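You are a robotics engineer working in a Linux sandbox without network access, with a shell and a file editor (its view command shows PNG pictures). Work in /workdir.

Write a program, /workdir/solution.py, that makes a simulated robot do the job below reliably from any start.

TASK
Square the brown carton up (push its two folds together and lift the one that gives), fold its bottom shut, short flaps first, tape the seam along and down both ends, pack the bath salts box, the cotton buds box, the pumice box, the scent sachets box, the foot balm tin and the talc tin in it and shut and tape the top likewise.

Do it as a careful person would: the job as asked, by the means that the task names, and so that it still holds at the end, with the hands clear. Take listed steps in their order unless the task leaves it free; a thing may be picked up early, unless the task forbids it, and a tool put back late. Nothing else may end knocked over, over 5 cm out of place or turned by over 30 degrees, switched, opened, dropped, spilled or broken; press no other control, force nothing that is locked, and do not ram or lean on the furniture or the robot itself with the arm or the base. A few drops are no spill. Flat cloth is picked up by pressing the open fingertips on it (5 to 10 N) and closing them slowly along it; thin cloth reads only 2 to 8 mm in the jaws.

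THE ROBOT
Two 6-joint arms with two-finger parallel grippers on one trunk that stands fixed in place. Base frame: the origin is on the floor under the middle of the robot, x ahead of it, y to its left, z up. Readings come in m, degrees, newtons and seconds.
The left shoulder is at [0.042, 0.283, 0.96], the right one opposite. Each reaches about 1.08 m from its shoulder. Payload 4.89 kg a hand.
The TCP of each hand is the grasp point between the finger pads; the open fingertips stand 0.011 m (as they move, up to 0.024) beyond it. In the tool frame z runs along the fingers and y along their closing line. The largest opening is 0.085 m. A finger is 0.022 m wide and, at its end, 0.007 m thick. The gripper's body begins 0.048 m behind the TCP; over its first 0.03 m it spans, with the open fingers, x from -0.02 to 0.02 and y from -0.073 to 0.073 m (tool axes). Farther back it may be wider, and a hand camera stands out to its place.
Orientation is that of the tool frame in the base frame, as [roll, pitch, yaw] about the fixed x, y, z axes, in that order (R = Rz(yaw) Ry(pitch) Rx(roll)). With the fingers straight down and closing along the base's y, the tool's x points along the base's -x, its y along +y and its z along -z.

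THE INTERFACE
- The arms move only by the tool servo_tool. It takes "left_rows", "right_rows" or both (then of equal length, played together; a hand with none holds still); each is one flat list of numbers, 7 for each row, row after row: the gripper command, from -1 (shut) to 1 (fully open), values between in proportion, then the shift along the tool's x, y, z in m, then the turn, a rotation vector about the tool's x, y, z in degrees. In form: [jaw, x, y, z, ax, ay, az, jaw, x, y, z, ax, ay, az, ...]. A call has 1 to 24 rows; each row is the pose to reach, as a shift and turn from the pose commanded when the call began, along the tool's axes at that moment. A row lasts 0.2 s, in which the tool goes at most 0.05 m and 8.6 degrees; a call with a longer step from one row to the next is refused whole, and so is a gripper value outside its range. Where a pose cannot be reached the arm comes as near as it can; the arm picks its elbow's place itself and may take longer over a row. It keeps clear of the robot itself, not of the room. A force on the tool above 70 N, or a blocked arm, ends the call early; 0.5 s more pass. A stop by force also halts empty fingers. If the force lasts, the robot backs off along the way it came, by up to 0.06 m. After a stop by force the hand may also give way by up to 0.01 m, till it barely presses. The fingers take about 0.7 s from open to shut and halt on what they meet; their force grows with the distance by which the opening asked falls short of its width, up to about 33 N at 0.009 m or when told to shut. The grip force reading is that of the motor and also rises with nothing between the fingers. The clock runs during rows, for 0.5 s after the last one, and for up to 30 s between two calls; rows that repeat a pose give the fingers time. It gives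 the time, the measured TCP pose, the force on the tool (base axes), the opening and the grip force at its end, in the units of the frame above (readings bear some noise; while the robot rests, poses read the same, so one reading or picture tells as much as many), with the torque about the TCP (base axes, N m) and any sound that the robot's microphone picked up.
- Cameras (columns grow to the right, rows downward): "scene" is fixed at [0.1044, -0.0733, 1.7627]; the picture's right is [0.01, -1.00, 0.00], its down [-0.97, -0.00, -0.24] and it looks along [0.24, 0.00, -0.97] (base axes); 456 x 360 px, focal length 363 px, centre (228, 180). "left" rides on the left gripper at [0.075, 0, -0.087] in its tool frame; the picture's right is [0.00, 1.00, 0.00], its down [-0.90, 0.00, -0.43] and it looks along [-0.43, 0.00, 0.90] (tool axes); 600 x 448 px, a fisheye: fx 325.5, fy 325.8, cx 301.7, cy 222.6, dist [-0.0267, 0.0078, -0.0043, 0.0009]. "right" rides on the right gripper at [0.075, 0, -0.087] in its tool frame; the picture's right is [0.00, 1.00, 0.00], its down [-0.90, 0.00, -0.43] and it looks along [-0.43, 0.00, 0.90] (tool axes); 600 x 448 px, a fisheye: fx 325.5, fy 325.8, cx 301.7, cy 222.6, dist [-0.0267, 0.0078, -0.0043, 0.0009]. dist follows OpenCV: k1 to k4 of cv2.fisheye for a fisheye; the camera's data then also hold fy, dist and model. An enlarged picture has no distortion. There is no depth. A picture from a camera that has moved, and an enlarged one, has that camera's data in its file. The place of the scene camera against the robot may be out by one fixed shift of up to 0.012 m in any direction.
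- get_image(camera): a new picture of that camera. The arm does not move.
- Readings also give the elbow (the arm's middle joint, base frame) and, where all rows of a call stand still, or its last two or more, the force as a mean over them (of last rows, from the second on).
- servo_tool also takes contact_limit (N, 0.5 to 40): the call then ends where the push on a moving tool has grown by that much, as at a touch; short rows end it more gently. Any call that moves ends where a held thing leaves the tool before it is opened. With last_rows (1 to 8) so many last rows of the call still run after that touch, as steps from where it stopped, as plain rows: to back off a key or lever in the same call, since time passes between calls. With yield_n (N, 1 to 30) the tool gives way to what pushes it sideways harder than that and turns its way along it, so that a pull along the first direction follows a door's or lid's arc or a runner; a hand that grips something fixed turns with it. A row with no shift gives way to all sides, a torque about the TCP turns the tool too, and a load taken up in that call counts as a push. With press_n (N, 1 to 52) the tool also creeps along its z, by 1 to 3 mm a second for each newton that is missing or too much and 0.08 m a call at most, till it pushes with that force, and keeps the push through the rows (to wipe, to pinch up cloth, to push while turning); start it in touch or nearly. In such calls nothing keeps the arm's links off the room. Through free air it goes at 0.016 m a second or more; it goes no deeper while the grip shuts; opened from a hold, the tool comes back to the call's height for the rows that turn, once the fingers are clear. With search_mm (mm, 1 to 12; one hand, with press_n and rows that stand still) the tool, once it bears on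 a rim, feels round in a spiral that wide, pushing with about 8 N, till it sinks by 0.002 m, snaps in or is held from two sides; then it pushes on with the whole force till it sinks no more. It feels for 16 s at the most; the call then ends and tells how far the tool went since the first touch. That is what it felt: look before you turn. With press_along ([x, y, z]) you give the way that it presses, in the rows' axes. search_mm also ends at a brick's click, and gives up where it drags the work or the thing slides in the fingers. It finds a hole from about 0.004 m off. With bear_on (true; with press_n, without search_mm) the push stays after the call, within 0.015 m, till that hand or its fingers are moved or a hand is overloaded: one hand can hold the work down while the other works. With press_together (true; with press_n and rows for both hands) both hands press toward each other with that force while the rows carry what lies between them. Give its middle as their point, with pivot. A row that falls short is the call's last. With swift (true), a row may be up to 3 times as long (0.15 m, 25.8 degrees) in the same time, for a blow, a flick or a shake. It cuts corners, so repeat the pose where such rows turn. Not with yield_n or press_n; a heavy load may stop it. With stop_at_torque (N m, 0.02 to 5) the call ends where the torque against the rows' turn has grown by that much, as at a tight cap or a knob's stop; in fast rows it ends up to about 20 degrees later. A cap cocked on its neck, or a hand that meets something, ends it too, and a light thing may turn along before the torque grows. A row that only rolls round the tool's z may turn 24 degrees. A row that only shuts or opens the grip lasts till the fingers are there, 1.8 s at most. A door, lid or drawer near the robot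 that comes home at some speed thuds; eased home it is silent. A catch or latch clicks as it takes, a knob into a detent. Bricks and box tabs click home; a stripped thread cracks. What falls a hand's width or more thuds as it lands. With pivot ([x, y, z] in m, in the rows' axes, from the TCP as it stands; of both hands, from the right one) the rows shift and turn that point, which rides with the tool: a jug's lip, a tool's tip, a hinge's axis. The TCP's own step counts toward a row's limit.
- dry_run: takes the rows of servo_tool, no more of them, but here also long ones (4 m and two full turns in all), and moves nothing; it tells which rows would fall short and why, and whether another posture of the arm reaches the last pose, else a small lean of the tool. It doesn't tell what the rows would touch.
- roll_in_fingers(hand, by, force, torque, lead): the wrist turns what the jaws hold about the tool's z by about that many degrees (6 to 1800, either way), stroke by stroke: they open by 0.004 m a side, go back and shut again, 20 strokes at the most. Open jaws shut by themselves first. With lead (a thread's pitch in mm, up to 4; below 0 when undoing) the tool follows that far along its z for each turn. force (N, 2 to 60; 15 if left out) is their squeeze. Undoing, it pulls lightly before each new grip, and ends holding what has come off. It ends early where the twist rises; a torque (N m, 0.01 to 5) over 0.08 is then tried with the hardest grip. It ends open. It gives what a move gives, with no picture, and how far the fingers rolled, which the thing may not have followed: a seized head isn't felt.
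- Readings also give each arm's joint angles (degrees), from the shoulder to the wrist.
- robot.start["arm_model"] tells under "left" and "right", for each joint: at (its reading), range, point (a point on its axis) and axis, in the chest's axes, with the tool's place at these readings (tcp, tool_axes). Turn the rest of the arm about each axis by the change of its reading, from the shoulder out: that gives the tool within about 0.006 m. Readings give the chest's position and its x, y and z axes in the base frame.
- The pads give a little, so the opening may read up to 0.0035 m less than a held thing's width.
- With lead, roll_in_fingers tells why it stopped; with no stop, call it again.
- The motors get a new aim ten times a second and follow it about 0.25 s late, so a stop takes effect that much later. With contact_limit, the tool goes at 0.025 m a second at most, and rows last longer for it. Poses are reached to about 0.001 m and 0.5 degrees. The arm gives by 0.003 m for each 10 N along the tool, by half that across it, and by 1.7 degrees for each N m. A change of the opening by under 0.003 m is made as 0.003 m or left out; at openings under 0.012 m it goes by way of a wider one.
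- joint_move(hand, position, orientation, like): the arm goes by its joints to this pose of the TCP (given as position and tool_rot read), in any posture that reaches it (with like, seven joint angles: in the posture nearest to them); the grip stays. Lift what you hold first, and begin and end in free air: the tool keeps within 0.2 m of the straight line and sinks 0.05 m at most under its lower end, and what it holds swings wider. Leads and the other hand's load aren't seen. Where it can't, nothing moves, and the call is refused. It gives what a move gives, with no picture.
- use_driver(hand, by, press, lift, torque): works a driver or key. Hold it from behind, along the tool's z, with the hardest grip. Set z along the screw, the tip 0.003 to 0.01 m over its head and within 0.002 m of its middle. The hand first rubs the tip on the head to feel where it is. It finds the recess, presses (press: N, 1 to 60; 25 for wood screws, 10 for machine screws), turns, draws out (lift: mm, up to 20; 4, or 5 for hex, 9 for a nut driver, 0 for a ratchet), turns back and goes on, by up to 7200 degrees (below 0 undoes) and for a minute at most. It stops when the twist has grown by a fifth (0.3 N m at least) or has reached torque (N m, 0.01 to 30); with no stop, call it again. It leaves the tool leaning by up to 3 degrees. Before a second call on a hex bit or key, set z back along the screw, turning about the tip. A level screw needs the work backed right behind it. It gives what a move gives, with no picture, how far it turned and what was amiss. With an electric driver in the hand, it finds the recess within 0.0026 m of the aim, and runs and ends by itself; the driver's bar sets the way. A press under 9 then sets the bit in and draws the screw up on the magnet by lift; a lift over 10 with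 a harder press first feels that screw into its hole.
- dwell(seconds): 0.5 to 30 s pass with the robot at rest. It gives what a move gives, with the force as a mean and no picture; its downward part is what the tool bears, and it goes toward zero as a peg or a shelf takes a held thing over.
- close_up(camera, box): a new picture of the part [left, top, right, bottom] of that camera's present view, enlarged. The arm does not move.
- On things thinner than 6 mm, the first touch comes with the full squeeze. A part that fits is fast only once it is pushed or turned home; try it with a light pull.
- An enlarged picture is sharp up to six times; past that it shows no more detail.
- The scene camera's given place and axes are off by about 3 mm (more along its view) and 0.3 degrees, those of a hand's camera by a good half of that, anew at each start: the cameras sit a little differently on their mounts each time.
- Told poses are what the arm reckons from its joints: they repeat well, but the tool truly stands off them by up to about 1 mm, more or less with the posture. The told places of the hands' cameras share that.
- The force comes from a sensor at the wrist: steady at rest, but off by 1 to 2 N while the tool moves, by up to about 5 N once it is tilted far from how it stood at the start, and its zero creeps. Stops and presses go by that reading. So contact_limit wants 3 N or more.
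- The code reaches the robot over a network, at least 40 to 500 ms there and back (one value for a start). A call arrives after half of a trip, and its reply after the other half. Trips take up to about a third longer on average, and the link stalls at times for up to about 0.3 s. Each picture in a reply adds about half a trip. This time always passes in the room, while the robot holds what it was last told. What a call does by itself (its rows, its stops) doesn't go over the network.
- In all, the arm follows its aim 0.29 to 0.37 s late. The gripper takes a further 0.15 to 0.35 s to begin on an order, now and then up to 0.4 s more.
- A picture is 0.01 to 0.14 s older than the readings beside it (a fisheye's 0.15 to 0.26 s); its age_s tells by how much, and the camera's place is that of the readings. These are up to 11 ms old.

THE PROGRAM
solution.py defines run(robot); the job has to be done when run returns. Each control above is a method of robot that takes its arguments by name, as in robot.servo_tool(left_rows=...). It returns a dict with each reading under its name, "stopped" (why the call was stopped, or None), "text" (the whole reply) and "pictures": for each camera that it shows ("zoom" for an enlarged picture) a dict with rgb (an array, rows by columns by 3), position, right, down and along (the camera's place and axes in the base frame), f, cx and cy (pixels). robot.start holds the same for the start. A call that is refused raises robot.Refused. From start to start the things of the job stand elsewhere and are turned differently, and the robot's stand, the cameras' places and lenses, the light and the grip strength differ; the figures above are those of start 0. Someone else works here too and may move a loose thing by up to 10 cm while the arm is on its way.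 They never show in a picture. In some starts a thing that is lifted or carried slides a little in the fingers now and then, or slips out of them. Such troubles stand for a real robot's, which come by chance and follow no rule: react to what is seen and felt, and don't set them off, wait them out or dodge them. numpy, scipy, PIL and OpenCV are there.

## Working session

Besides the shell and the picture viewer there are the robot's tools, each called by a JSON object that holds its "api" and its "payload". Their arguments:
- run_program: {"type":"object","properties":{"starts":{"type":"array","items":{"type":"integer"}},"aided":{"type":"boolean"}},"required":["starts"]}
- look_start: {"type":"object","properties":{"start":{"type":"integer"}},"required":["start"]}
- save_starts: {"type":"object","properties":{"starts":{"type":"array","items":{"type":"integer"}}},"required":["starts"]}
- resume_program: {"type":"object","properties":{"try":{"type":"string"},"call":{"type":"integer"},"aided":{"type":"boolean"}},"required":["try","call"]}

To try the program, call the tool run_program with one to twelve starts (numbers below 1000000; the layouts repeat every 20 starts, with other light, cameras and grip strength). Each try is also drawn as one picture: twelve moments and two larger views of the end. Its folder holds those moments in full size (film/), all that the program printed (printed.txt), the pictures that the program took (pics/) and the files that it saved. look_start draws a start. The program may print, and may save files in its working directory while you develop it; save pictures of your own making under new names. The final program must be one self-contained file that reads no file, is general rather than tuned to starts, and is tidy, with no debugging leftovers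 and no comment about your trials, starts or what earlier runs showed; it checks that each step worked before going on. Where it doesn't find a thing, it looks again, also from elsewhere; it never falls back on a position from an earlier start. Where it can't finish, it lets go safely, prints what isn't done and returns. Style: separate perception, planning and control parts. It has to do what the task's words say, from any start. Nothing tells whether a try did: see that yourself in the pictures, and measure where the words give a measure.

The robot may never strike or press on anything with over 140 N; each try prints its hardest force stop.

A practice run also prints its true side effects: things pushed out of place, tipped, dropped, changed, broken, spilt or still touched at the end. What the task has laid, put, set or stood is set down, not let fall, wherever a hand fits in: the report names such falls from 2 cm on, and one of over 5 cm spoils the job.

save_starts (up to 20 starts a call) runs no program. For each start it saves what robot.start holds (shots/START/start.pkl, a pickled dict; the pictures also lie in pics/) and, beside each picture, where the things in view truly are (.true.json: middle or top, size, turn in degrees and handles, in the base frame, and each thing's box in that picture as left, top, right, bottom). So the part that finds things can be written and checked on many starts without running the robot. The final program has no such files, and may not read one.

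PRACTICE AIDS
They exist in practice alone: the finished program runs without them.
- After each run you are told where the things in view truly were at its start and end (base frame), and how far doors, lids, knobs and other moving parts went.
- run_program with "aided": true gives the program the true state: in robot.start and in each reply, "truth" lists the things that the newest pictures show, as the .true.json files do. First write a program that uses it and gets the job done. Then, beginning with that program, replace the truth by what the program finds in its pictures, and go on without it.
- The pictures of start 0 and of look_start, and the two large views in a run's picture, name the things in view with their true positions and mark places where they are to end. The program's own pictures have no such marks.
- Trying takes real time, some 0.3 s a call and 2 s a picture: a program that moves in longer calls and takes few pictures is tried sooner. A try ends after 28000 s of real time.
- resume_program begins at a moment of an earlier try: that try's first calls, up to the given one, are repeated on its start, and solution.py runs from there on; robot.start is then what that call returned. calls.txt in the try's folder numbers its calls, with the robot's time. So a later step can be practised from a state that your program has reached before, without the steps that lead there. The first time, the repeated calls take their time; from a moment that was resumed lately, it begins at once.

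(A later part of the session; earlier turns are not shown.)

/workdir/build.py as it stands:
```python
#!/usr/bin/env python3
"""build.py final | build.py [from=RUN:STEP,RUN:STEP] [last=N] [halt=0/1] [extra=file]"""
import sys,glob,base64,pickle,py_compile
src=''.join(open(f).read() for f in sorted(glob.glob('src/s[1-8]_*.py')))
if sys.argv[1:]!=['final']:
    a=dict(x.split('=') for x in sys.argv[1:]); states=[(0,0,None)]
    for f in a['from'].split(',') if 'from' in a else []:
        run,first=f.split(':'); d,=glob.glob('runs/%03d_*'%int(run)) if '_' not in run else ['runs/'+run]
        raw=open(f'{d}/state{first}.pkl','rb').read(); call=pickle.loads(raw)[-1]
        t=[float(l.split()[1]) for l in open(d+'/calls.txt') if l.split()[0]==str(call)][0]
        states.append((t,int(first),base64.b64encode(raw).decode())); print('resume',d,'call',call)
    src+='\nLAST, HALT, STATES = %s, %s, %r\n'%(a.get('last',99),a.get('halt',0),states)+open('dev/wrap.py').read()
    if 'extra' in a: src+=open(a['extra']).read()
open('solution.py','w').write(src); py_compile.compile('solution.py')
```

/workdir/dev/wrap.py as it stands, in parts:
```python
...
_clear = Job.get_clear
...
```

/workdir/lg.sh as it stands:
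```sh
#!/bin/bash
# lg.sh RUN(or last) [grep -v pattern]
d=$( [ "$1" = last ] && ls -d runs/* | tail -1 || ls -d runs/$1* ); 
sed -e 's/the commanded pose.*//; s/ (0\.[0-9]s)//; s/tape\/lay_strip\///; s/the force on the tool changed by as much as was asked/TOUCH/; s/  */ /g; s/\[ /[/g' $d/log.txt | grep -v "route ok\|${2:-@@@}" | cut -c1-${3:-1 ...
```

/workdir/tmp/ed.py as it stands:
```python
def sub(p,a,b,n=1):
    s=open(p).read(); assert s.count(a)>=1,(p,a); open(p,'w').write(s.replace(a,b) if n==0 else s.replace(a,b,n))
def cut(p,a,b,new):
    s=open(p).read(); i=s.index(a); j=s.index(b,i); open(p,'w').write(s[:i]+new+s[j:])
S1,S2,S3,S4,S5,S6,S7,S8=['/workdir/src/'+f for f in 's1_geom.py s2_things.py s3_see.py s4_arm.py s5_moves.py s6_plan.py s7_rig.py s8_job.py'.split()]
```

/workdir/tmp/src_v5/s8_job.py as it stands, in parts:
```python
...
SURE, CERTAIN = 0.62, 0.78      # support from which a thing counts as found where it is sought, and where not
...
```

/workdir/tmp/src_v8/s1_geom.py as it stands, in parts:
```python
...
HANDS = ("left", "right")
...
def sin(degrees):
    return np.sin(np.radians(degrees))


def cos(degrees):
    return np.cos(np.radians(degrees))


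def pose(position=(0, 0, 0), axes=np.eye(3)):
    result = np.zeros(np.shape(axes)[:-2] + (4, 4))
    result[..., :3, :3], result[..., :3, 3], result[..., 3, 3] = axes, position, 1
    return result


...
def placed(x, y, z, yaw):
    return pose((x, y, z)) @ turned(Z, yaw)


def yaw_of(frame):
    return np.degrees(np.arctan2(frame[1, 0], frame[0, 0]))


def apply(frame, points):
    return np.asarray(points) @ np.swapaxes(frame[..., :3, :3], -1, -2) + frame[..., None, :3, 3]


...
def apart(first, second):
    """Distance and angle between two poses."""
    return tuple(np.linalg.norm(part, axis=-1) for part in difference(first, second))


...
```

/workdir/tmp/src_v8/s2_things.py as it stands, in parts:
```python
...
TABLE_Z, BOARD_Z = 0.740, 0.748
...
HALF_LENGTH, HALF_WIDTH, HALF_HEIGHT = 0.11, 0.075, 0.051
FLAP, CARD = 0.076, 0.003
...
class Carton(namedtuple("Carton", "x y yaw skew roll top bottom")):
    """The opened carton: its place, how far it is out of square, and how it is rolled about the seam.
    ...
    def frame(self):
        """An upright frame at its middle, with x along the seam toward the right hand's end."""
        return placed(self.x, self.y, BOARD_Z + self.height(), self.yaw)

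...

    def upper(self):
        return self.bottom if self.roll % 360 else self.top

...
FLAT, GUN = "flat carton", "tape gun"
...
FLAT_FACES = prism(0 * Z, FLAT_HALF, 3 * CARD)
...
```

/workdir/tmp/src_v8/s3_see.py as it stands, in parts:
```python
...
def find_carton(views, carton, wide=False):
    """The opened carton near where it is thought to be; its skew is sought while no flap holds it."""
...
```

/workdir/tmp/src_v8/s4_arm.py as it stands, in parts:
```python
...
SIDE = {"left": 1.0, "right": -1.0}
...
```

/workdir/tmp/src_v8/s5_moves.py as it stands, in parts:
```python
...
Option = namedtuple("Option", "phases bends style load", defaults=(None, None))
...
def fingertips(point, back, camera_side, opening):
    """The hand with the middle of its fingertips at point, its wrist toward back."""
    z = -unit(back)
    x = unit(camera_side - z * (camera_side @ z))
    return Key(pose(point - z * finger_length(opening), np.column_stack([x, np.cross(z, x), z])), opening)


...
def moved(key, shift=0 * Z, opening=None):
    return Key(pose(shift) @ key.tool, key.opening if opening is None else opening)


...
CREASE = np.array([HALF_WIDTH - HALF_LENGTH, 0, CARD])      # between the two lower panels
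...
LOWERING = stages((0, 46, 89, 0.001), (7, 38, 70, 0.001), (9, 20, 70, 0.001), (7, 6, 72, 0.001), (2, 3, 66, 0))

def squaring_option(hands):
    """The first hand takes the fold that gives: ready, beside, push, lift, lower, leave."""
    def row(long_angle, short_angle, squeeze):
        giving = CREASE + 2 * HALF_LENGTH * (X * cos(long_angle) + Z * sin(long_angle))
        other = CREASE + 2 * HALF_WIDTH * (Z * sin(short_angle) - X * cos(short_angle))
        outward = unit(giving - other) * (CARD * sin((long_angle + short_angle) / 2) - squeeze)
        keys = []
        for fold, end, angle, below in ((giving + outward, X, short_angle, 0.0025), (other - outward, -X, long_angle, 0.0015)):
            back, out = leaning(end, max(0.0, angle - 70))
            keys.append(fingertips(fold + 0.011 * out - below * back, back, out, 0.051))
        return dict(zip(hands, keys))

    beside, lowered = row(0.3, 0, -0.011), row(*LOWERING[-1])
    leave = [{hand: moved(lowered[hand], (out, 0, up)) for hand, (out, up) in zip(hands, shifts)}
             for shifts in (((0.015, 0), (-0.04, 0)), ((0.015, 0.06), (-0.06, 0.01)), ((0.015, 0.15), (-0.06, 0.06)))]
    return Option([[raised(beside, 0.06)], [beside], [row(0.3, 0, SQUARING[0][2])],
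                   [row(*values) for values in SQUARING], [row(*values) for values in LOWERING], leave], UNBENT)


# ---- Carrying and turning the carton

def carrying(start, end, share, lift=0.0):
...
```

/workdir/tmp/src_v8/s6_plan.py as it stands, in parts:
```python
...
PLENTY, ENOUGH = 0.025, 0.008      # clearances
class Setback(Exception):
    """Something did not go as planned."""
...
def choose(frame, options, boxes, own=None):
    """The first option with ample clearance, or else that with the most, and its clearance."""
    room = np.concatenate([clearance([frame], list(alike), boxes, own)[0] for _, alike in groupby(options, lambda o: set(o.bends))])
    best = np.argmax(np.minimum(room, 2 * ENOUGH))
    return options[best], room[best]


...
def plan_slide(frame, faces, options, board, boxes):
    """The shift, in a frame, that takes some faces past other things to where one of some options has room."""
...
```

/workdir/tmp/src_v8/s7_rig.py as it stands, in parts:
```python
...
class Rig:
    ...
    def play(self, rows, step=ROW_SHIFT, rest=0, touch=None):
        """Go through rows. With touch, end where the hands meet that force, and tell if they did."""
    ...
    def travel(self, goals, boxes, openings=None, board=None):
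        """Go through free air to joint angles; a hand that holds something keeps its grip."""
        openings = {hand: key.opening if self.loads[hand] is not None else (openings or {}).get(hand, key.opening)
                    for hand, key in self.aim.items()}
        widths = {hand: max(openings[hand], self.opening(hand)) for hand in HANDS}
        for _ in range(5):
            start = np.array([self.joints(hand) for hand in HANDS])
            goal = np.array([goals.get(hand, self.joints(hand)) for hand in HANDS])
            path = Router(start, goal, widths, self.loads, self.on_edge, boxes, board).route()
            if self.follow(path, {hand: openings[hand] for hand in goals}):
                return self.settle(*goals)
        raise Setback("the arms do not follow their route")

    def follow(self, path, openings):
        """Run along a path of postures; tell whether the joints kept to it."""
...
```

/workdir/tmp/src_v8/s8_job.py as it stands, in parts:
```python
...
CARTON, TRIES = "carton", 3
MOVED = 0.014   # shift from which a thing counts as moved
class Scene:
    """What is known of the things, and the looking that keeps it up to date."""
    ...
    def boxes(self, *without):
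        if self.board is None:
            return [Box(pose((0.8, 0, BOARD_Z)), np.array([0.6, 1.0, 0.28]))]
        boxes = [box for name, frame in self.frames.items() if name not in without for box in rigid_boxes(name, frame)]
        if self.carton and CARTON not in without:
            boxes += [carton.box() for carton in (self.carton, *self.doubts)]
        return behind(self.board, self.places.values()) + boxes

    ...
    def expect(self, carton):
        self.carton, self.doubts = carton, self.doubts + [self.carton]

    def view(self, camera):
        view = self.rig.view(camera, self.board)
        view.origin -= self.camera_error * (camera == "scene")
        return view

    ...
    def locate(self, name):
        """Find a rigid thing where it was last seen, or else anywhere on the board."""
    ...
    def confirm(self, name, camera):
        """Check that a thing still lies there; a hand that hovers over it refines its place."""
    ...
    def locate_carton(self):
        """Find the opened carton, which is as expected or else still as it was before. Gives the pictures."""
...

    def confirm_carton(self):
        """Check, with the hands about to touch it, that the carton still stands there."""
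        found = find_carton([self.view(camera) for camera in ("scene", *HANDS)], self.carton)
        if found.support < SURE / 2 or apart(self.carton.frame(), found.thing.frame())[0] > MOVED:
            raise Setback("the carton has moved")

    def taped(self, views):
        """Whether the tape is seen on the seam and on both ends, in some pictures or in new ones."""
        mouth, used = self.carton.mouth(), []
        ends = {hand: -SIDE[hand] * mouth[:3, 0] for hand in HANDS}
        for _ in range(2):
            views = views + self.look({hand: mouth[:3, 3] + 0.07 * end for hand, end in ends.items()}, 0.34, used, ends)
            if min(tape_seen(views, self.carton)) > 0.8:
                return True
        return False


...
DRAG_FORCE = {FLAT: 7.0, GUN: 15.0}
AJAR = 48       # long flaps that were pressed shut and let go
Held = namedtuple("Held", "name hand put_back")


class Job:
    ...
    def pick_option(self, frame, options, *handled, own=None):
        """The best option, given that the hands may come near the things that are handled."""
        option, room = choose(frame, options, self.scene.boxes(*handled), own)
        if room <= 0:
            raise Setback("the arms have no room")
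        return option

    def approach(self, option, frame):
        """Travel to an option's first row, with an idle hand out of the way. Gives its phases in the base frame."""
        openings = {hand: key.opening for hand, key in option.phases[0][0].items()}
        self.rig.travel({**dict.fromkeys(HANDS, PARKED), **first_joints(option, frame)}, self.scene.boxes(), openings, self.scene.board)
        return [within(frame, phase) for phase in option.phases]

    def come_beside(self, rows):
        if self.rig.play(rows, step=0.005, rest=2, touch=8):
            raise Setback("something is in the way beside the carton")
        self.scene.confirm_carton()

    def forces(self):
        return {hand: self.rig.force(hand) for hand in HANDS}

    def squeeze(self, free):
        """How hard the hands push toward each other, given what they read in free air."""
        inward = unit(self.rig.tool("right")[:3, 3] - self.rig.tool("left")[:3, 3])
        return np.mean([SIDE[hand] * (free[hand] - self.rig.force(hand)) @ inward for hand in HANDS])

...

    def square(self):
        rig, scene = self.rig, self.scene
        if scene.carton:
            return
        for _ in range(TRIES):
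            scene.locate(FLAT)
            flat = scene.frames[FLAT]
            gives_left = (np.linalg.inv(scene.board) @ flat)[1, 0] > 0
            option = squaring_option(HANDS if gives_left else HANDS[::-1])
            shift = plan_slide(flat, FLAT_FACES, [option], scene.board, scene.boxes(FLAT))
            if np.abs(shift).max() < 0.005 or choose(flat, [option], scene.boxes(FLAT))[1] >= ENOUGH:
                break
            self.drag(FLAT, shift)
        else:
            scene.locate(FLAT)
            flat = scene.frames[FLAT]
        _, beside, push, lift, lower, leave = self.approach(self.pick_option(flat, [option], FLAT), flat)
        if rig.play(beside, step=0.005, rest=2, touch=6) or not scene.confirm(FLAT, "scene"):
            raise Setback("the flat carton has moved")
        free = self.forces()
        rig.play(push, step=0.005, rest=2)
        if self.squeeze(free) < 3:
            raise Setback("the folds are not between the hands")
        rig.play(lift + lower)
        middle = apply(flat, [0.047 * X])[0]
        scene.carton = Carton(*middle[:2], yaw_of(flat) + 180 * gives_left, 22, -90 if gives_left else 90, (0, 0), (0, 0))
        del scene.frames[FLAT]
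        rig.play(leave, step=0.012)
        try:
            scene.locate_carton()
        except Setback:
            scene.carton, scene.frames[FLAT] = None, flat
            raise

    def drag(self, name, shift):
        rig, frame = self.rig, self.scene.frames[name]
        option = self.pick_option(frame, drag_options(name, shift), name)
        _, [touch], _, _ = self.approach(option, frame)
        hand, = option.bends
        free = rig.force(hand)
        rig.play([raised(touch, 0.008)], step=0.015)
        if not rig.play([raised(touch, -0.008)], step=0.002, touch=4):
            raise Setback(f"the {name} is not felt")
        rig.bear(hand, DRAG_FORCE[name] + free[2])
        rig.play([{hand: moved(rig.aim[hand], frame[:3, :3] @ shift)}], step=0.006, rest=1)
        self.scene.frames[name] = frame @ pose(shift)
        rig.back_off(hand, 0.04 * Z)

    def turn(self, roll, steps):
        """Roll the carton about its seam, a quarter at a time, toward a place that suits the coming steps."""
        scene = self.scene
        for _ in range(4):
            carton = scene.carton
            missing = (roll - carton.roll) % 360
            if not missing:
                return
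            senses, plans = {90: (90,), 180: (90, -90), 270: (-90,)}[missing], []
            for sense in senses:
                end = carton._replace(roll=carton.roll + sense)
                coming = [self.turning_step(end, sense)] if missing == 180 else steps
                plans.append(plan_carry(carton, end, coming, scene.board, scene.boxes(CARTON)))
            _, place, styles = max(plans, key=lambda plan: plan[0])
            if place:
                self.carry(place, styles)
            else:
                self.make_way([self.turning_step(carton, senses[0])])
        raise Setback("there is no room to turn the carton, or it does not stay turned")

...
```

```bash
cd /workdir && cat > tmp/e50.py <<'E'
exec(open('/workdir/tmp/ed.py').read())
sub(S2,'''    def upper(self):''','''    def flat(self):
        """The frame that it would have if it were pressed flat where it lies on its side."""
        return placed(self.x, self.y, BOARD_Z, self.yaw + 90 - self.roll) @ pose(HALF_WIDTH * (sin(self.skew) - 1) * X)

    def upper(self):''')
sub(S5,'''def squaring_option(hands):
    """The first hand takes the fold that gives: ready, beside, push, lift, lower, leave."""
    def row(long_angle, short_angle, squeeze):
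        giving''','''def squaring_option(hands, opened=0):
    """The first hand takes the fold that gives: ready, beside, push, lift, lower, leave.

    opened is the angle at which the short panels already stand.
    """
    def row(long_angle, short_angle, squeeze):
        short_angle = max(short_angle, opened)
        giving''')
sub(S5,'''        for fold, end, angle, below in ((giving + outward, X, short_angle, 0.0025), (other - outward, -X, long_angle, 0.0015)):
''','''        for fold, end, angle, below in ((giving + outward, X, short_angle, 0.0025),
                                        (other - outward, -X, long_angle, 0.0015 + 0.01 * sin(opened))):
''')
sub(S5,'''    beside, lowered = row(0.3, 0, -0.011), row(*LOWERING[-1])
''','''    touching, lowered = row(0.3, 0, 0), row(*LOWERING[-1])
    beside = {hand: moved(touching[hand], 0.011 * end) for hand, end in zip(hands, (X, -X))}
''')
sub(S5,'''# ---- Carrying and turning the carton
''','''def shoving_option(hand, opened):
    """A hand pushes a half-opened carton away from what lies at the fold that gives: ready, beside, push, leave."""
    wall = CREASE + 2 * HALF_LENGTH * X + HALF_WIDTH * (Z * sin(opened) - X * cos(opened))
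    key = fingertips(wall + (0.011 + CARD) * X, Z, X, 0.051)
    return Option([[{hand: moved(key, (x, 0, z))}] for x, z in ((0.01, 0.09), (0.01, 0), (-0.055, 0), (-0.045, 0.09))], {hand: 1})


# ---- Carrying and turning the carton
''')
cut(S8,'''    def confirm_carton(self):''','''    def taped(''','''    def confirm_carton(self):
        """Check, with the hands about to touch it, that the carton still stands there and fits nowhere else better."""
        views = [self.view(camera) for camera in ("scene", *HANDS)]
        near = find_carton(views, self.carton)
        found = max(near._replace(merit=near.merit + 0.5), find_carton(views, self.carton, True), key=lambda found: found.merit)
        if found.support < SURE / 2 or apart(self.carton.frame(), found.thing.frame())[0] > MOVED:
            raise Setback("the carton has moved")

''')
cut(S8,'''    def square(self):''','''    def drag(''','''    def square(self):
        scene = self.scene
        for attempt in range(TRIES + 1):
            scene.locate(FLAT)
            flat = scene.frames[FLAT]
            option = squaring_option(self.fold_hands(flat))
            shift = plan_slide(flat, FLAT_FACES, [option], scene.board, scene.boxes(FLAT))
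            if attempt == TRIES or np.abs(shift).max() < 0.005 or choose(flat, [option], scene.boxes(FLAT))[1] >= ENOUGH:
                break
            self.drag(FLAT, shift)
        _, beside, *phases = self.approach(self.pick_option(flat, [option], FLAT), flat)
        if self.rig.play(beside, step=0.005, rest=2, touch=6) or not scene.confirm(FLAT, "scene"):
            raise Setback("the flat carton has moved")
        scene.carton = self.bend_up(flat, *phases)
        del scene.frames[FLAT]
        try:
            scene.locate_carton()
        except Setback:
            scene.carton, scene.frames[FLAT] = None, flat
            raise

    def square_again(self):
        """Bend a carton up that lies far out of square, or first make room for that."""
        rig, scene = self.rig, self.scene
        flat, opened = scene.carton.flat(), 90 - scene.carton.skew
        option = squaring_option(self.fold_hands(flat), opened)
        if choose(flat, [option], scene.boxes(CARTON))[1] > 0:
            _, beside, *phases = self.approach(option, flat)
            self.come_beside(beside)
            scene.expect(self.bend_up(flat, *phases))
        else:
            option = self.pick_option(flat, [shoving_option(self.fold_hands(flat)[0], opened)], CARTON)
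            _, beside, push, leave = self.approach(option, flat)
            self.come_beside(beside)
            rig.play(push, step=0.006, touch=8)
            rig.play(leave)
        scene.locate_carton()

    def fold_hands(self, flat):
        """The hands, that at the fold which gives first."""
        return HANDS if (np.linalg.inv(self.scene.board) @ flat)[1, 0] > 0 else HANDS[::-1]

    def bend_up(self, flat, push, lift, lower, leave):
        """Push the folds together and lift the one that gives. Gives the carton as it should then lie."""
        rig, free, side = self.rig, self.forces(), SIDE[self.fold_hands(flat)[0]]
        rig.play(push, step=0.005, rest=2)
        if self.squeeze(free) < 3:
            raise Setback("the folds are not between the hands")
        rig.play(lift + lower)
        rig.play(leave, step=0.012)
        middle = apply(flat, [HALF_WIDTH * (1 - sin(USUAL_SKEW)) * X])[0]
        return Carton(*middle[:2], yaw_of(flat) + 90 + 90 * side, USUAL_SKEW, -90 * side, (0, 0), (0, 0))

''')
sub(S8,'''AJAR = 48       # long flaps that were pressed shut and let go
''','''AJAR = 48       # long flaps that were pressed shut and let go
USUAL_SKEW, MOST_SKEW = 22, 32      # to what the opened carton springs back, and from what a clasp can square it
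''')
sub(S8,'''        for _ in range(4):
            carton = scene.carton
            missing = (roll - carton.roll) % 360
            if not missing:
                return
''','''        for _ in range(5):
            carton = scene.carton
            missing = (roll - carton.roll) % 360
            if not missing:
                return
            if carton.skew > MOST_SKEW:
                self.square_again()
                continue
''')
E
python3 tmp/e50.py && grep -n "scene.carton" src/s8_job.py | head -20
```

```text
205:                if trouble and self.scene.carton:
319:        boxes = self.scene.boxes(CARTON, *(GOODS if self.scene.carton.bottom[1] else ()))
346:        carton, scene = self.scene.carton, self.scene
372:        scene.carton = self.bend_up(flat, *phases)
377:            scene.carton, scene.frames[FLAT] = None, flat
383:        flat, opened = scene.carton.flat(), 90 - scene.carton.skew
430:            carton = scene.carton
450:        rig, scene, start = self.rig, self.scene, self.scene.carton
473:        carton, deepest = scene.carton, self.deepest_fold()
482:        if not scene.carton.upper()[0]:
488:        carton = scene.carton
504:        if not scene.carton.upper()[1]:
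509:        if scene.carton.upper()[1] < 90:
513:            frame = scene.carton.mouth() @ STROKE
520:        if scene.carton.upper()[1] < 90 or not scene.taped(views):
521:            scene.carton = scene.carton.folded(85, AJAR)
595:        ready, shut = moved(brace.style, 0.05 * Z), scene.carton.folded(90, 90)
612:        return plan_packing(name, scene.frames[name], scene.carton, self.packed, scene.boxes(CARTON, name))
621:        ready, low, over, _ = (moved(row[hand], opening=rig.aim[hand].opening) for [row] in self.approach(place, scene.carton.frame()))
623:        for shift in np.outer((0, 0.006, -0.006), scene.carton.frame()[:3, 0]):
```

```bash
cd /workdir && cat > tmp/e51.py <<'E'
exec(open('/workdir/tmp/ed.py').read())
sub(S2,'''    def flat(self):
        """The frame that it would have if it were pressed flat where it lies on its side."""
        return placed(self.x, self.y, BOARD_Z, self.yaw + 90 - self.roll) @ pose(HALF_WIDTH * (sin(self.skew) - 1) * X)
''','''    @classmethod
    def lying(cls, flat, roll, skew):
        """The carton on its side, opened from the frame in which it lay flat."""
        x, y, _ = apply(flat, [HALF_WIDTH * (1 - sin(skew)) * X])[0]
        return cls(x, y, yaw_of(flat) + 90 - roll, skew, roll, (0, 0), (0, 0))

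    def flat(self):
        """The frame in which it would lie if it were pressed flat again."""
        return placed(self.x, self.y, BOARD_Z, self.yaw - 90 + self.roll) @ pose(HALF_WIDTH * (sin(self.skew) - 1) * X)
''')
cut(S8,'''    def square(self):''','''    def drag(''','''    def square(self):
        scene = self.scene
        if scene.carton:
            return
        for attempt in range(TRIES + 1):
            scene.locate(FLAT)
            flat = scene.frames[FLAT]
            option = squaring_option(self.fold_hands(flat))
            shift = plan_slide(flat, FLAT_FACES, [option], scene.board, scene.boxes(FLAT))
            if attempt == TRIES or np.abs(shift).max() < 0.005 or choose(flat, [option], scene.boxes(FLAT))[1] >= ENOUGH:
                break
            self.drag(FLAT, shift)
        _, beside, *phases = self.approach(self.pick_option(flat, [option], FLAT), flat)
        if self.rig.play(beside, step=0.005, rest=2, touch=6) or not scene.confirm(FLAT, "scene"):
            raise Setback("the flat carton has moved")
        self.bend_up(flat, *phases)

    def square_again(self):
        """Bend up a carton that lies far out of square, or first make room for that."""
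        rig, scene = self.rig, self.scene
        flat, opened = scene.carton.flat(), 90 - scene.carton.skew
        option = squaring_option(self.fold_hands(flat), opened)
        if choose(flat, [option], scene.boxes(CARTON))[1] > 0:
            _, beside, *phases = self.approach(option, flat)
            self.come_beside(beside)
            return self.bend_up(flat, *phases)
        option = self.pick_option(flat, [shoving_option(self.fold_hands(flat)[0], opened)], CARTON)
        _, beside, push, leave = self.approach(option, flat)
        self.come_beside(beside)
        rig.play(push, step=0.006, touch=8)
        rig.play(leave)
        scene.locate_carton()

    def fold_hands(self, flat):
        """The hand at the fold that gives, and the other."""
        return HANDS if (np.linalg.inv(self.scene.board) @ flat)[1, 0] > 0 else HANDS[::-1]

    def bend_up(self, flat, push, lift, lower, leave):
        """Push the folds together and lift the one that gives."""
        rig, scene, free = self.rig, self.scene, self.forces()
        rig.play(push, step=0.005, rest=2)
        if self.squeeze(free) < 3:
            raise Setback("the folds are not between the hands")
        roll = -90 * SIDE[self.fold_hands(flat)[0]]
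        scene.frames.pop(FLAT, None)
        scene.carton = scene.carton or Carton.lying(flat, roll, FLAT_SKEW)
        scene.expect(Carton.lying(flat, roll, USUAL_SKEW))
        rig.play(lift + lower)
        rig.play(leave, step=0.012)
        scene.locate_carton()

''')
sub(S8,'''USUAL_SKEW, MOST_SKEW = 22, 32      # to what the opened carton springs back, and from what a clasp can square it
''','''FLAT_SKEW, USUAL_SKEW, MOST_SKEW = 88, 22, 32       # of the flat carton, of the opened one, and the most that a clasp takes out
''')
sub(S8,"roll = -90 * SIDE[self.fold_hands(flat)[0]]","roll = -90 * int(SIDE[self.fold_hands(flat)[0]])")
E
python3 tmp/e51.py && cat > dev/clear.py <<'E'

_loc0 = Scene.locate_carton
def _first(self, n=[0]):
    if not n[0]:
        n[0] = 1; _clear(_job)
    return _loc0(self)
Scene.locate_carton = _first
E
./build.py from=050_start46:2 last=3 extra=dev/clear.py
```

```text
resume runs/050_start46 call 35
```

{"api": "resume_program", "payload": {"try": "050_start46", "call": 42, "aided": true}}

```text
start 46: the program ran to its end; ended at 327 s after 74 calls; force stops 0; side effects: none; picture: runs/051_start46/film.png
truly, at the start (base frame, m): bath salts box middle [0.469, -0.231, 0.766], turned -136.0 degrees; brown carton inside top [0.672, 0.185, 0.826], turned -136.0 degrees; cotton buds box middle [0.528, -0.156, 0.764], turned 157.0 degrees; pumice box middle [0.409, -0.111, 0.762], turned 133.0 degrees; scent sachets box middle [0.477, -0.084, 0.763], turned -136.0 degrees; foot balm tin middle [0.301, -0.061, 0.763], turned -108.0 degrees; talc tin middle [0.43, 0.003, 0.767], turned 89.0 degrees; carton leaflet middle [0.776, -0.24, 0.873], turned -136.0 degrees; brown carton left bottom flap middle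 [0.669, 0.239, 0.756], turned to 0.0 degrees (shut 90.0, open 0.0); brown carton right top flap middle [0.628, -0.036, 0.752], turned to -0.0 degrees (shut 90.0, open 0.0); brown carton front bottom flap middle [0.641, 0.217, 0.75], turned to 0.0 degrees (shut 90.0, open 0.0); brown carton back top flap middle [0.656, -0.015, 0.759], turned to 0.0 degrees (shut 90.0, open 0.0); brown carton right wall middle [0.569, 0.025, 0.752], turned to 2.0 degrees (shut 90.0, open 0.0); brown carton left wall middle [0.728, 0.178, 0.756], turned to 2.0 degrees (shut 90.0, open 0.0); brown carton back wall middle [0.595, 0.049, 0.759], turned to 178.0 degrees (shut 90.0, open 0.0); red tape gun middle [0.899, 0.326, 0.777], turned -48.0 degrees
truly, at the end (base frame, m): brown carton middle [0.716, 0.178, 0.75], turned -134.0 degrees; bath salts box middle [0.469, -0.231, 0.766], turned -136.0 degrees; cotton buds box middle [0.528, -0.156, 0.764], turned 157.0 degrees; pumice box middle [0.409, -0.111, 0.762], turned 133.0 degrees; scent sachets box middle [0.477, -0.084, 0.763], turned -136.0 degrees; foot balm tin middle [0.301, -0.061, 0.763], turned -108.0 degrees; talc tin middle [0.43, 0.003, 0.767], turned 89.0 degrees
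truly, parts that move: brown carton left bottom flap turns from 90 (shut) to 0 (open) degrees: 0 at the start, 0 to 0 on the way, 0 at the end; brown carton right top flap turns from 90 (shut) to 0 (open) degrees: -0 at the start, -0 to -0 on the way, -0 at the end; brown carton front bottom flap turns from 90 (shut) to 0 (open) degrees: 0 at the start, 0 to 0 on the way, 0 at the end; brown carton back top flap turns from 90 (shut) to 0 (open) degrees: 0 at the start, 0 to 0 on the way, 0 at the end; brown carton right wall turns from 90 (shut) to 0 (open) degrees: 2 at the start, 2 to 126.9 on the way, 60.7 at the end; brown carton left wall turns from 90 (shut) to 0 (open) degrees: 2 at the start, 2 to 126.9 on the way, 60.7 at the end; brown carton back wall turns from 90 (shut) to 0 (open) degrees: 178 at the start, 53.1 to 178 on the way, 119.3 at the end; brown carton left top flap turns from 90 (shut) to 0 (open) degrees: 0 at the start, 0 to 0 on the way, 0 at the end
Stopped: the folds are not between the hands. Not done: turn its bottom up; fold the bottom's short flaps; fold the bottom's long flaps; tape the bottom; put the tape gun back; turn the carton upright; pack the goods; fold the top's short flaps; fold the top's long flaps; tape the top.
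Not packed: bath salts box, cotton buds box, pumice box, scent sachets box, foot balm tin, talc tin.
```

```bash
cd /workdir && ./lg.sh 051_start46 "zzzz" 250 | head -70
```

```text
36 136 _first/get_clear/back_off l z910 e1.0 F[3.9 -0.8 -3.8] T[-4. 2.8 -3.2] o60.5 g0
37 139 _first/get_clear/back_off r z897 e0.7 F[0.1 -1. -1.8] T[1.6 -2.7 0.7] o60.5 g0
40 143 find_carton sup 0.25 merit -0.40 [703.1 153.9] yaw 227.3 skew 24.4 roll -90 [0 0] [0 0] moved [9. 6.2] | c[715. 175.5 805.5] dir 46.3 c[715.5 175.5 805.5] dir 45.8 kBf=0 ktf=0 kw=134 lBf=0 lw=46 rBf=-0 rtf=-0 rw=46
45 154 find_carton sup 0.79 merit 2.80 [717.5 174.9] yaw 226.3 skew 42.0 roll -90 [0 0] [0 0] moved [23.5 27.2] | kBf=0 ktf=0 kw=134 ltf=0 rBf=-0 rtf=-0 rw=46
45 154 === STEP 2
49 174 turn/square_again/come_beside l z828 e0.4 F[0.5 0.8 0.2] T[-1.2 0.5 0.2] o51.3 g0
52 174 find_carton sup 0.85 merit 2.78 [714.4 177.2] yaw 225.5 skew 44.1 roll -90 [0 0] [0 0] moved [-3.1 2.3] | kBf=0 ktf=0 kw=134 fBf=0 ftf=0 lBf=0 ltf=0 lw=46
52 174 find_carton sup 0.86 merit 2.79 [714.4 177.1] yaw 225.5 skew 44.2 roll -90 [0 0] [0 0] moved [-3.1 2.2] | kBf=0 ktf=0 kw=134 fBf=0 ftf=0 lBf=0 ltf=0 lw=46
53 181 turn/square_again l z828 e0.7 F[1.3 0.9 0.4] T[-0.9 0.9 0.3] o51.3 g1
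54 182 turn/square_again l z917 e0.7 F[0. 0.2 -0.2] T[-0.2 0. 0. ] o51.3 g0
58 189 find_carton sup 0.84 merit 3.08 [683.1 143.4] yaw 226.3 skew 46.1 roll -90 [0 0] [0 0] moved [-34.5 -31.5] | c[682.5 142. 805.5] dir 45.9 kBf=0 ktf=0 kw=134 lBf=0 ltf=0 lw=46 rtf=-0 rw=46
61 205 turn/square_again/come_beside l z770 e0.4 F[0.7 0.4 0.6] T[-0.6 1.2 0.4] o51.3 g0 r z867 e0.4 F[0. -0.4 0.4] T[0.5 0. -0.1] o51.3 g0
64 205 find_carton sup 0.79 merit 1.56 [682.8 142.6] yaw 225.6 skew 44.9 roll -90 [0 0] [0 0] moved [-0.2 -0.8] | c[682.5 142. 805.5] dir 45.9 c[682.5 142. 805.5] dir 46.2 kw=134 lBf=0 ltf=0 lw=46 rBf=-0 rtf=-0 rw=46
64 205 find_carton sup 0.78 merit 1.54 [682.6 142.7] yaw 225.7 skew 44.9 roll -90 [0 0] [0 0] moved [-0.5 -0.7] | c[682.5 142. 805.5] dir 45.9 c[682.5 142. 805.5] dir 46.2 kw=134 lBf=0 ltf=0 lw=46 rBf=-0 rtf=-0 rw=46
65 210 turn/square_again/bend_up l z771 e0.5 F[1. 1.1 -0.1] T[-1. 1.2 0. ] o51.3 g0 r z866 e0.2 F[0.3 -0.4 0. ] T[0.4 0.5 0.1] o51.3 g0
65 210 SETBACK <run_path>.Setback: the folds are not between the hands ['<lambda>', 'turn', 'square_again', 'bend_up']
66 213 get_clear/get_clear/back_off l z871 e0.5 F[0.3 0.6 -0.3] T[-0.8 0.5 0.1] o56.4 g0
67 216 get_clear/get_clear/back_off r z966 e0.7 F[-0.1 0.1 -0.4] T[-0.2 -0.2 0.1] o56.4 g0
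68 219 get_clear/get_clear/back_off l z971 e0.5 F[0.6 -0.1 -0.5] T[0. 0.7 0.1] o61.3 g0
71 222 find_carton sup 0.71 merit 2.25 [686.3 145.9] yaw 226.7 skew 41.4 roll -90 [0 0] [0 0] moved [3.3 2.5] | c[684. 143.5 808. ] dir 46.3 c[684. 143.5 808. ] dir 46.2 kBf=0 ktf=0 kw=131 lBf=0 lw=49 rBf=-0 rtf=-0 rw=49
74 238 turn/square_again/come_beside l z770 e0.3 F[0.1 -0.4 -0.3] T[0.5 0.1 0.2] o51.3 g0 r z876 e0.6 F[0.3 -0.3 0.7] T[0.4 0.4 0. ] o51.3 g0
77 238 find_carton sup 0.86 merit 1.85 [683.8 143.7] yaw 226.0 skew 41.8 roll -90 [0 0] [0 0] moved [-2.5 -2.3] | c[684. 143.5 808. ] dir 46.3 c[684. 143.5 808. ] dir 46.2 kw=131 lBf=0 ltf=0 lw=49 rBf=-0 rtf=-0 rw=49
77 238 find_carton sup 0.81 merit 1.88 [684. 143.6] yaw 225.9 skew 42.0 roll -90 [0 0] [0 0] moved [-2.4 -2.3] | c[684. 143.5 808. ] dir 46.3 c[684. 143.5 808. ] dir 46.2 kw=131 lBf=0 ltf=0 lw=49 rBf=-0 rtf=-0 rw=49
78 243 turn/square_again/bend_up l z772 e0.7 F[0.7 1.1 0. ] T[-0.7 0.5 0.2] o51.3 g0 r z874 e0.6 F[-0.5 -0.7 0.4] T[1. -0.7 0. ] o51.3 g0
78 243 SETBACK <run_path>.Setback: the folds are not between the hands ['<lambda>', 'turn', 'square_again', 'bend_up']
79 246 get_clear/get_clear/back_off l z871 e0.7 F[0.2 0.5 -0.7] T[-0.5 0.2 0.3] o56.4 g0
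80 249 get_clear/get_clear/back_off r z974 e0.4 F[0.5 -0.1 -0.1] T[0.2 0.7 0. ] o56.4 g0
81 252 get_clear/get_clear/back_off l z971 e0.7 F[0. 0.1 -0.4] T[0. 0.2 0. ] o61.3 g0
84 256 find_carton sup 0.70 merit 2.18 [688.5 148.9] yaw 226.4 skew 37.2 roll -90 [0 0] [0 0] moved [2.2 3. ] | c[686. 147. 812.] dir 46.5 c[686. 146.5 812. ] dir 46.4 kBf=0 ktf=0 kw=127 lBf=0 lw=53 rBf=-0 rtf=-0 rw=53
87 272 turn/square_again/come_beside l z770 e0.4 F[0.2 0.2 0. ] T[-0.1 0.4 0.1] o51.3 g0 r z882 e0.2 F[-0.3 -0.2 0.7] T[0.3 -0.4 0. ] o51.3 g0
90 272 find_carton sup 0.86 merit 1.68 [686.8 146.7] yaw 226.0 skew 37.3 roll -90 [0 0] [0 0] moved [-1.7 -2.2] | c[686. 147. 812.] dir 46.5 c[686. 146.5 812. ] dir 46.4 kBf=0 kw=127 lBf=0 ltf=0 lw=53 rBf=-0 rtf=-0 rw=53
90 272 find_carton sup 0.87 merit 1.69 [686.7 146.7] yaw 226.0 skew 37.3 roll -90 [0 0] [0 0] moved [-1.8 -2.2] | c[686. 147. 812.] dir 46.5 c[686. 146.5 812. ] dir 46.4 kBf=0 kw=127 lBf=0 ltf=0 lw=53 rBf=-0 rtf=-0 rw=53
91 276 turn/square_again/bend_up l z771 e0.8 F[-0.1 1. -0.3] T[-0.7 -0.3 0.2] o51.3 g0 r z881 e0.6 F[-0.3 -0.6 0.1] T[0.7 -0.4 0. ] o51.3 g0
91 276 SETBACK <run_path>.Setback: the folds are not between the hands ['<lambda>', 'turn', 'square_again', 'bend_up']
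92 280 get_clear/get_clear/back_off l z871 e0.4 F[-0.5 0.4 -0.6] T[-0.4 -0.9 0. ] o56.4 g0
93 283 get_clear/get_clear/back_off r z981 e0.4 F[0.4 -0.3 -0.4] T[0.5 0.6 -0.1] o56.4 g0
94 286 get_clear/get_clear/back_off l z971 e0.6 F[-0.1 -0.2 -0.6] T[0.2 -0.1 0.2] o61.3 g0
97 289 find_carton sup 0.63 merit 1.79 [690.1 151.3] yaw 226.3 skew 33.1 roll -90 [0 0] [0 0] moved [1.5 2.4] | c[688.5 149. 815. ] dir 46.6 c[688.5 149.5 815. ] dir 47.0 kBf=0 ktf=0 kw=123 lBf=0 ltf=0 lw=57 rBf=-0 rtf=-0 rw=57
100 305 turn/square_again/come_beside l z770 e0.4 F[-0.5 -0.1 -0.1] T[0.2 -0.7 0.3] o51.3 g0 r z888 e0.6 F[-0.1 -0.1 0.4] T[0.2 -0.2 0. ] o51.3 g0
103 305 find_carton sup 0.86 merit 1.80 [688.8 149.6] yaw 226.1 skew 33.1 roll -90 [0 0] [0 0] moved [-1.3 -1.7] | c[688.5 149. 815. ] dir 46.6 c[688.5 149.5 815. ] dir 47.0 kBf=0 kw=123 lBf=0 ltf=0 lw=57 rBf=-0 rtf=-0 rw=57
103 305 find_carton sup 0.87 merit 1.83 [688.5 149.6] yaw 226.3 skew 33.0 roll -90 [0 0] [0 0] moved [-1.6 -1.8] | c[688.5 149. 815. ] dir 46.6 c[688.5 149.5 815. ] dir 47.0 kBf=0 kw=123 lBf=0 ltf=0 lw=57 rBf=-0 rtf=-0 rw=57
104 310 turn/square_again/bend_up l z771 e0.6 F[0.4 0.9 -0.5] T[0. -0.2 0.2] o51.3 g0 r z886 e1.3 F[-0.3 -0.4 0.1] T[0.3 -0.3 0.1] o51.3 g0
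104 310 SETBACK <run_path>.Setback: the folds are not between the hands ['<lambda>', 'turn', 'square_again', 'bend_up']
105 313 get_clear/get_clear/back_off l z871 e0.6 F[-0.2 0. -0.5] T[0. -0.3 0.2] o56.4 g0
106 316 get_clear/get_clear/back_off r z986 e0.8 F[0.1 -0.3 0.1] T[0.2 0. 0. ] o56.4 g0
107 319 get_clear/get_clear/back_off l z971 e0.2 F[-0.2 -0.1 -0.7] T[0.3 -0.3 0. ] o61.3 g0
107 319 === STEP 3
```

View /workdir/runs/051_start46/film.png

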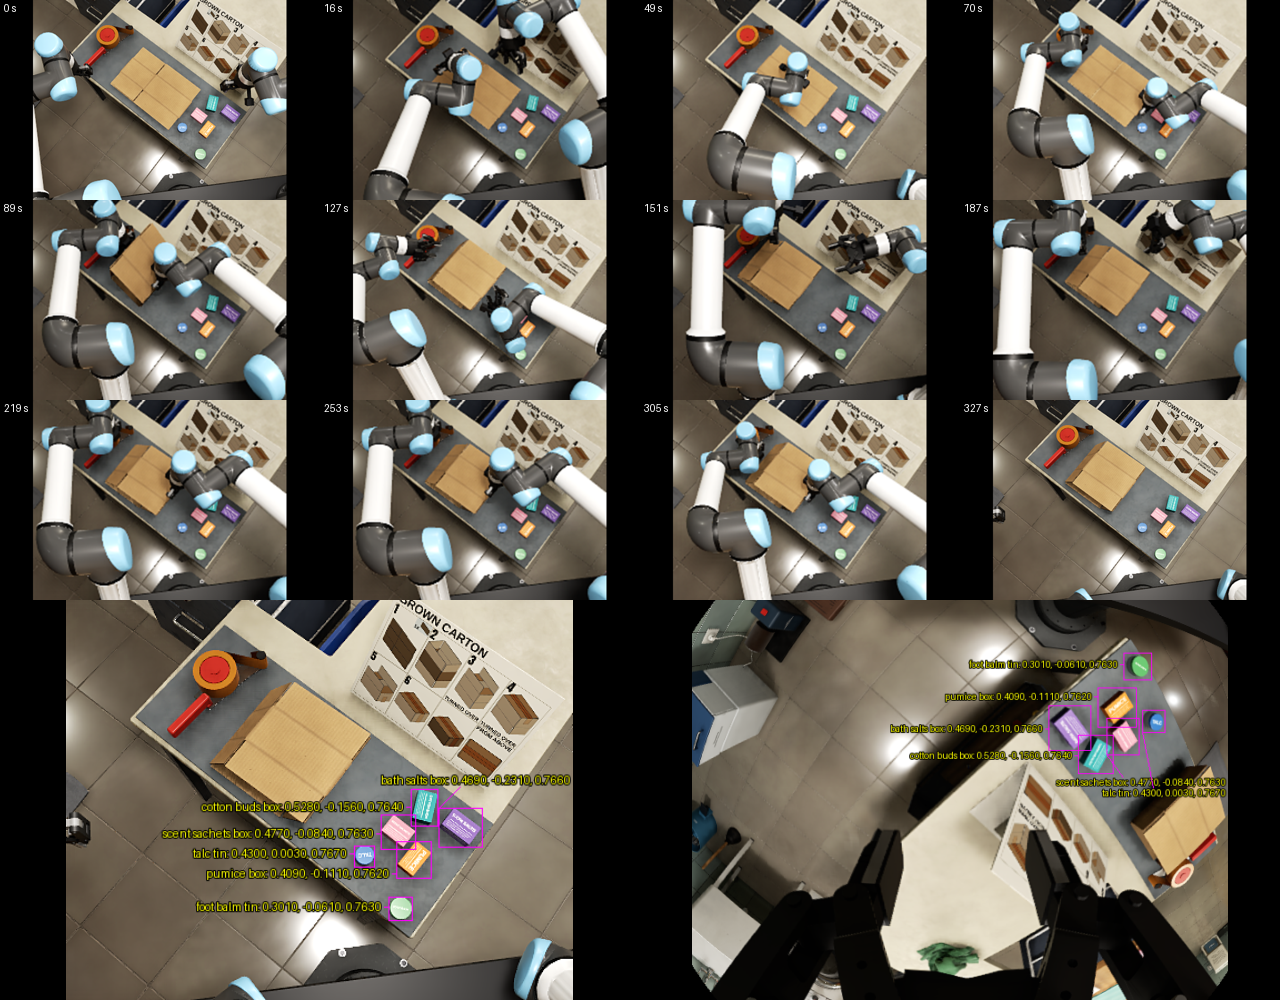

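```bash
cd /workdir && python3 - <<'E'
exec(open('/workdir/tmp/ed.py').read())
sub(S8,"        if self.squeeze(free) < 3:\n","        if not scene.carton and self.squeeze(free) < 3:\n")
E
./build.py from=050_start46:2 last=3 extra=dev/clear.py
```

```text
resume runs/050_start46 call 35
```

{"api": "resume_program", "payload": {"try": "050_start46", "call": 42, "aided": true}}

```text
start 46: the program ran to its end; ended at 315 s after 66 calls; force stops 1, the hardest at 76 N; side effects: none; picture: runs/052_start46/film.png
truly, at the start (base frame, m): bath salts box middle [0.469, -0.231, 0.766], turned -136.0 degrees; brown carton inside top [0.672, 0.185, 0.826], turned -136.0 degrees; cotton buds box middle [0.528, -0.156, 0.764], turned 157.0 degrees; pumice box middle [0.409, -0.111, 0.762], turned 133.0 degrees; scent sachets box middle [0.477, -0.084, 0.763], turned -136.0 degrees; foot balm tin middle [0.301, -0.061, 0.763], turned -108.0 degrees; talc tin middle [0.43, 0.003, 0.767], turned 89.0 degrees; carton leaflet middle [0.776, -0.24, 0.873], turned -136.0 degrees; brown carton left bottom flap middle [0.669, 0.239, 0.756], turned to 0.0 degrees (shut 90.0, open 0.0); brown carton right top flap middle [0.628, -0.036, 0.752], turned to -0.0 degrees (shut 90.0, open 0.0); brown carton front bottom flap middle [0.641, 0.217, 0.75], turned to 0.0 degrees (shut 90.0, open 0.0); brown carton back top flap middle [0.656, -0.015, 0.759], turned to 0.0 degrees (shut 90.0, open 0.0); brown carton right wall middle [0.569, 0.025, 0.752], turned to 2.0 degrees (shut 90.0, open 0.0); brown carton left wall middle [0.728, 0.178, 0.756], turned to 2.0 degrees (shut 90.0, open 0.0); brown carton back wall middle [0.595, 0.049, 0.759], turned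 to 178.0 degrees (shut 90.0, open 0.0); red tape gun middle [0.899, 0.326, 0.777], turned -48.0 degrees
truly, at the end (base frame, m): brown carton middle [0.517, 0.192, 0.874], turned -135.0 degrees; bath salts box middle [0.469, -0.231, 0.766], turned -136.0 degrees; brown carton inside top [0.57, 0.138, 0.919], turned -135.0 degrees; cotton buds box middle [0.528, -0.156, 0.764], turned 157.0 degrees; pumice box middle [0.409, -0.111, 0.762], turned 133.0 degrees; scent sachets box middle [0.477, -0.084, 0.763], turned -136.0 degrees; foot balm tin middle [0.301, -0.061, 0.763], turned -108.0 degrees; talc tin middle [0.43, 0.003, 0.767], turned 89.0 degrees; brown carton front bottom flap middle [0.517, 0.192, 0.963], turned to 0.0 degrees (shut 90.0, open 0.0); brown carton left bottom flap middle [0.624, 0.19, 0.932], turned to 73.7 degrees (shut 90.0, open 0.0); brown carton right bottom flap middle [0.517, 0.085, 0.931], turned to 75.2 degrees (shut 90.0, open 0.0); brown carton back bottom flap middle [0.624, 0.083, 0.963], turned to 0.0 degrees (shut 90.0, open 0.0); brown carton right wall middle [0.491, 0.059, 0.874], turned to 89.9 degrees (shut 90.0, open 0.0); brown carton left wall middle [0.65, 0.216, 0.874], turned to 89.9 degrees (shut 90.0, open 0.0); brown carton back wall middle [0.624, 0.083, 0.874], turned to 90.1 degrees (shut 90.0, open 0.0); brown carton right top flap middle [0.491, 0.059, 0.79], turned to -0.0 degrees (shut 90.0, open 0.0)
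truly, parts that move: brown carton left bottom flap turns from 90 (shut) to 0 (open) degrees: 0 at the start, 0 to 138.8 on the way, 73.7 at the end; brown carton right top flap turns from 90 (shut) to 0 (open) degrees: -0 at the start, -0 to -0 on the way, -0 at the end; brown carton front bottom flap turns from 90 (shut) to 0 (open) degrees: 0 at the start, 0 to 0 on the way, 0 at the end; brown carton back top flap turns from 90 (shut) to 0 (open) degrees: 0 at the start, 0 to 0.5 on the way, 0.5 at the end; brown carton right wall turns from 90 (shut) to 0 (open) degrees: 2 at the start, 2 to 107.5 on the way, 89.9 at the end; brown carton left wall turns from 90 (shut) to 0 (open) degrees: 2 at the start, 2 to 107.5 on the way, 89.9 at the end; brown carton back wall turns from 90 (shut) to 0 (open) degrees: 178 at the start, 72.5 to 178 on the way, 90.1 at the end; brown carton left top flap turns from 90 (shut) to 0 (open) degrees: 0 at the start, 0 to 0 on the way, 0 at the end
```

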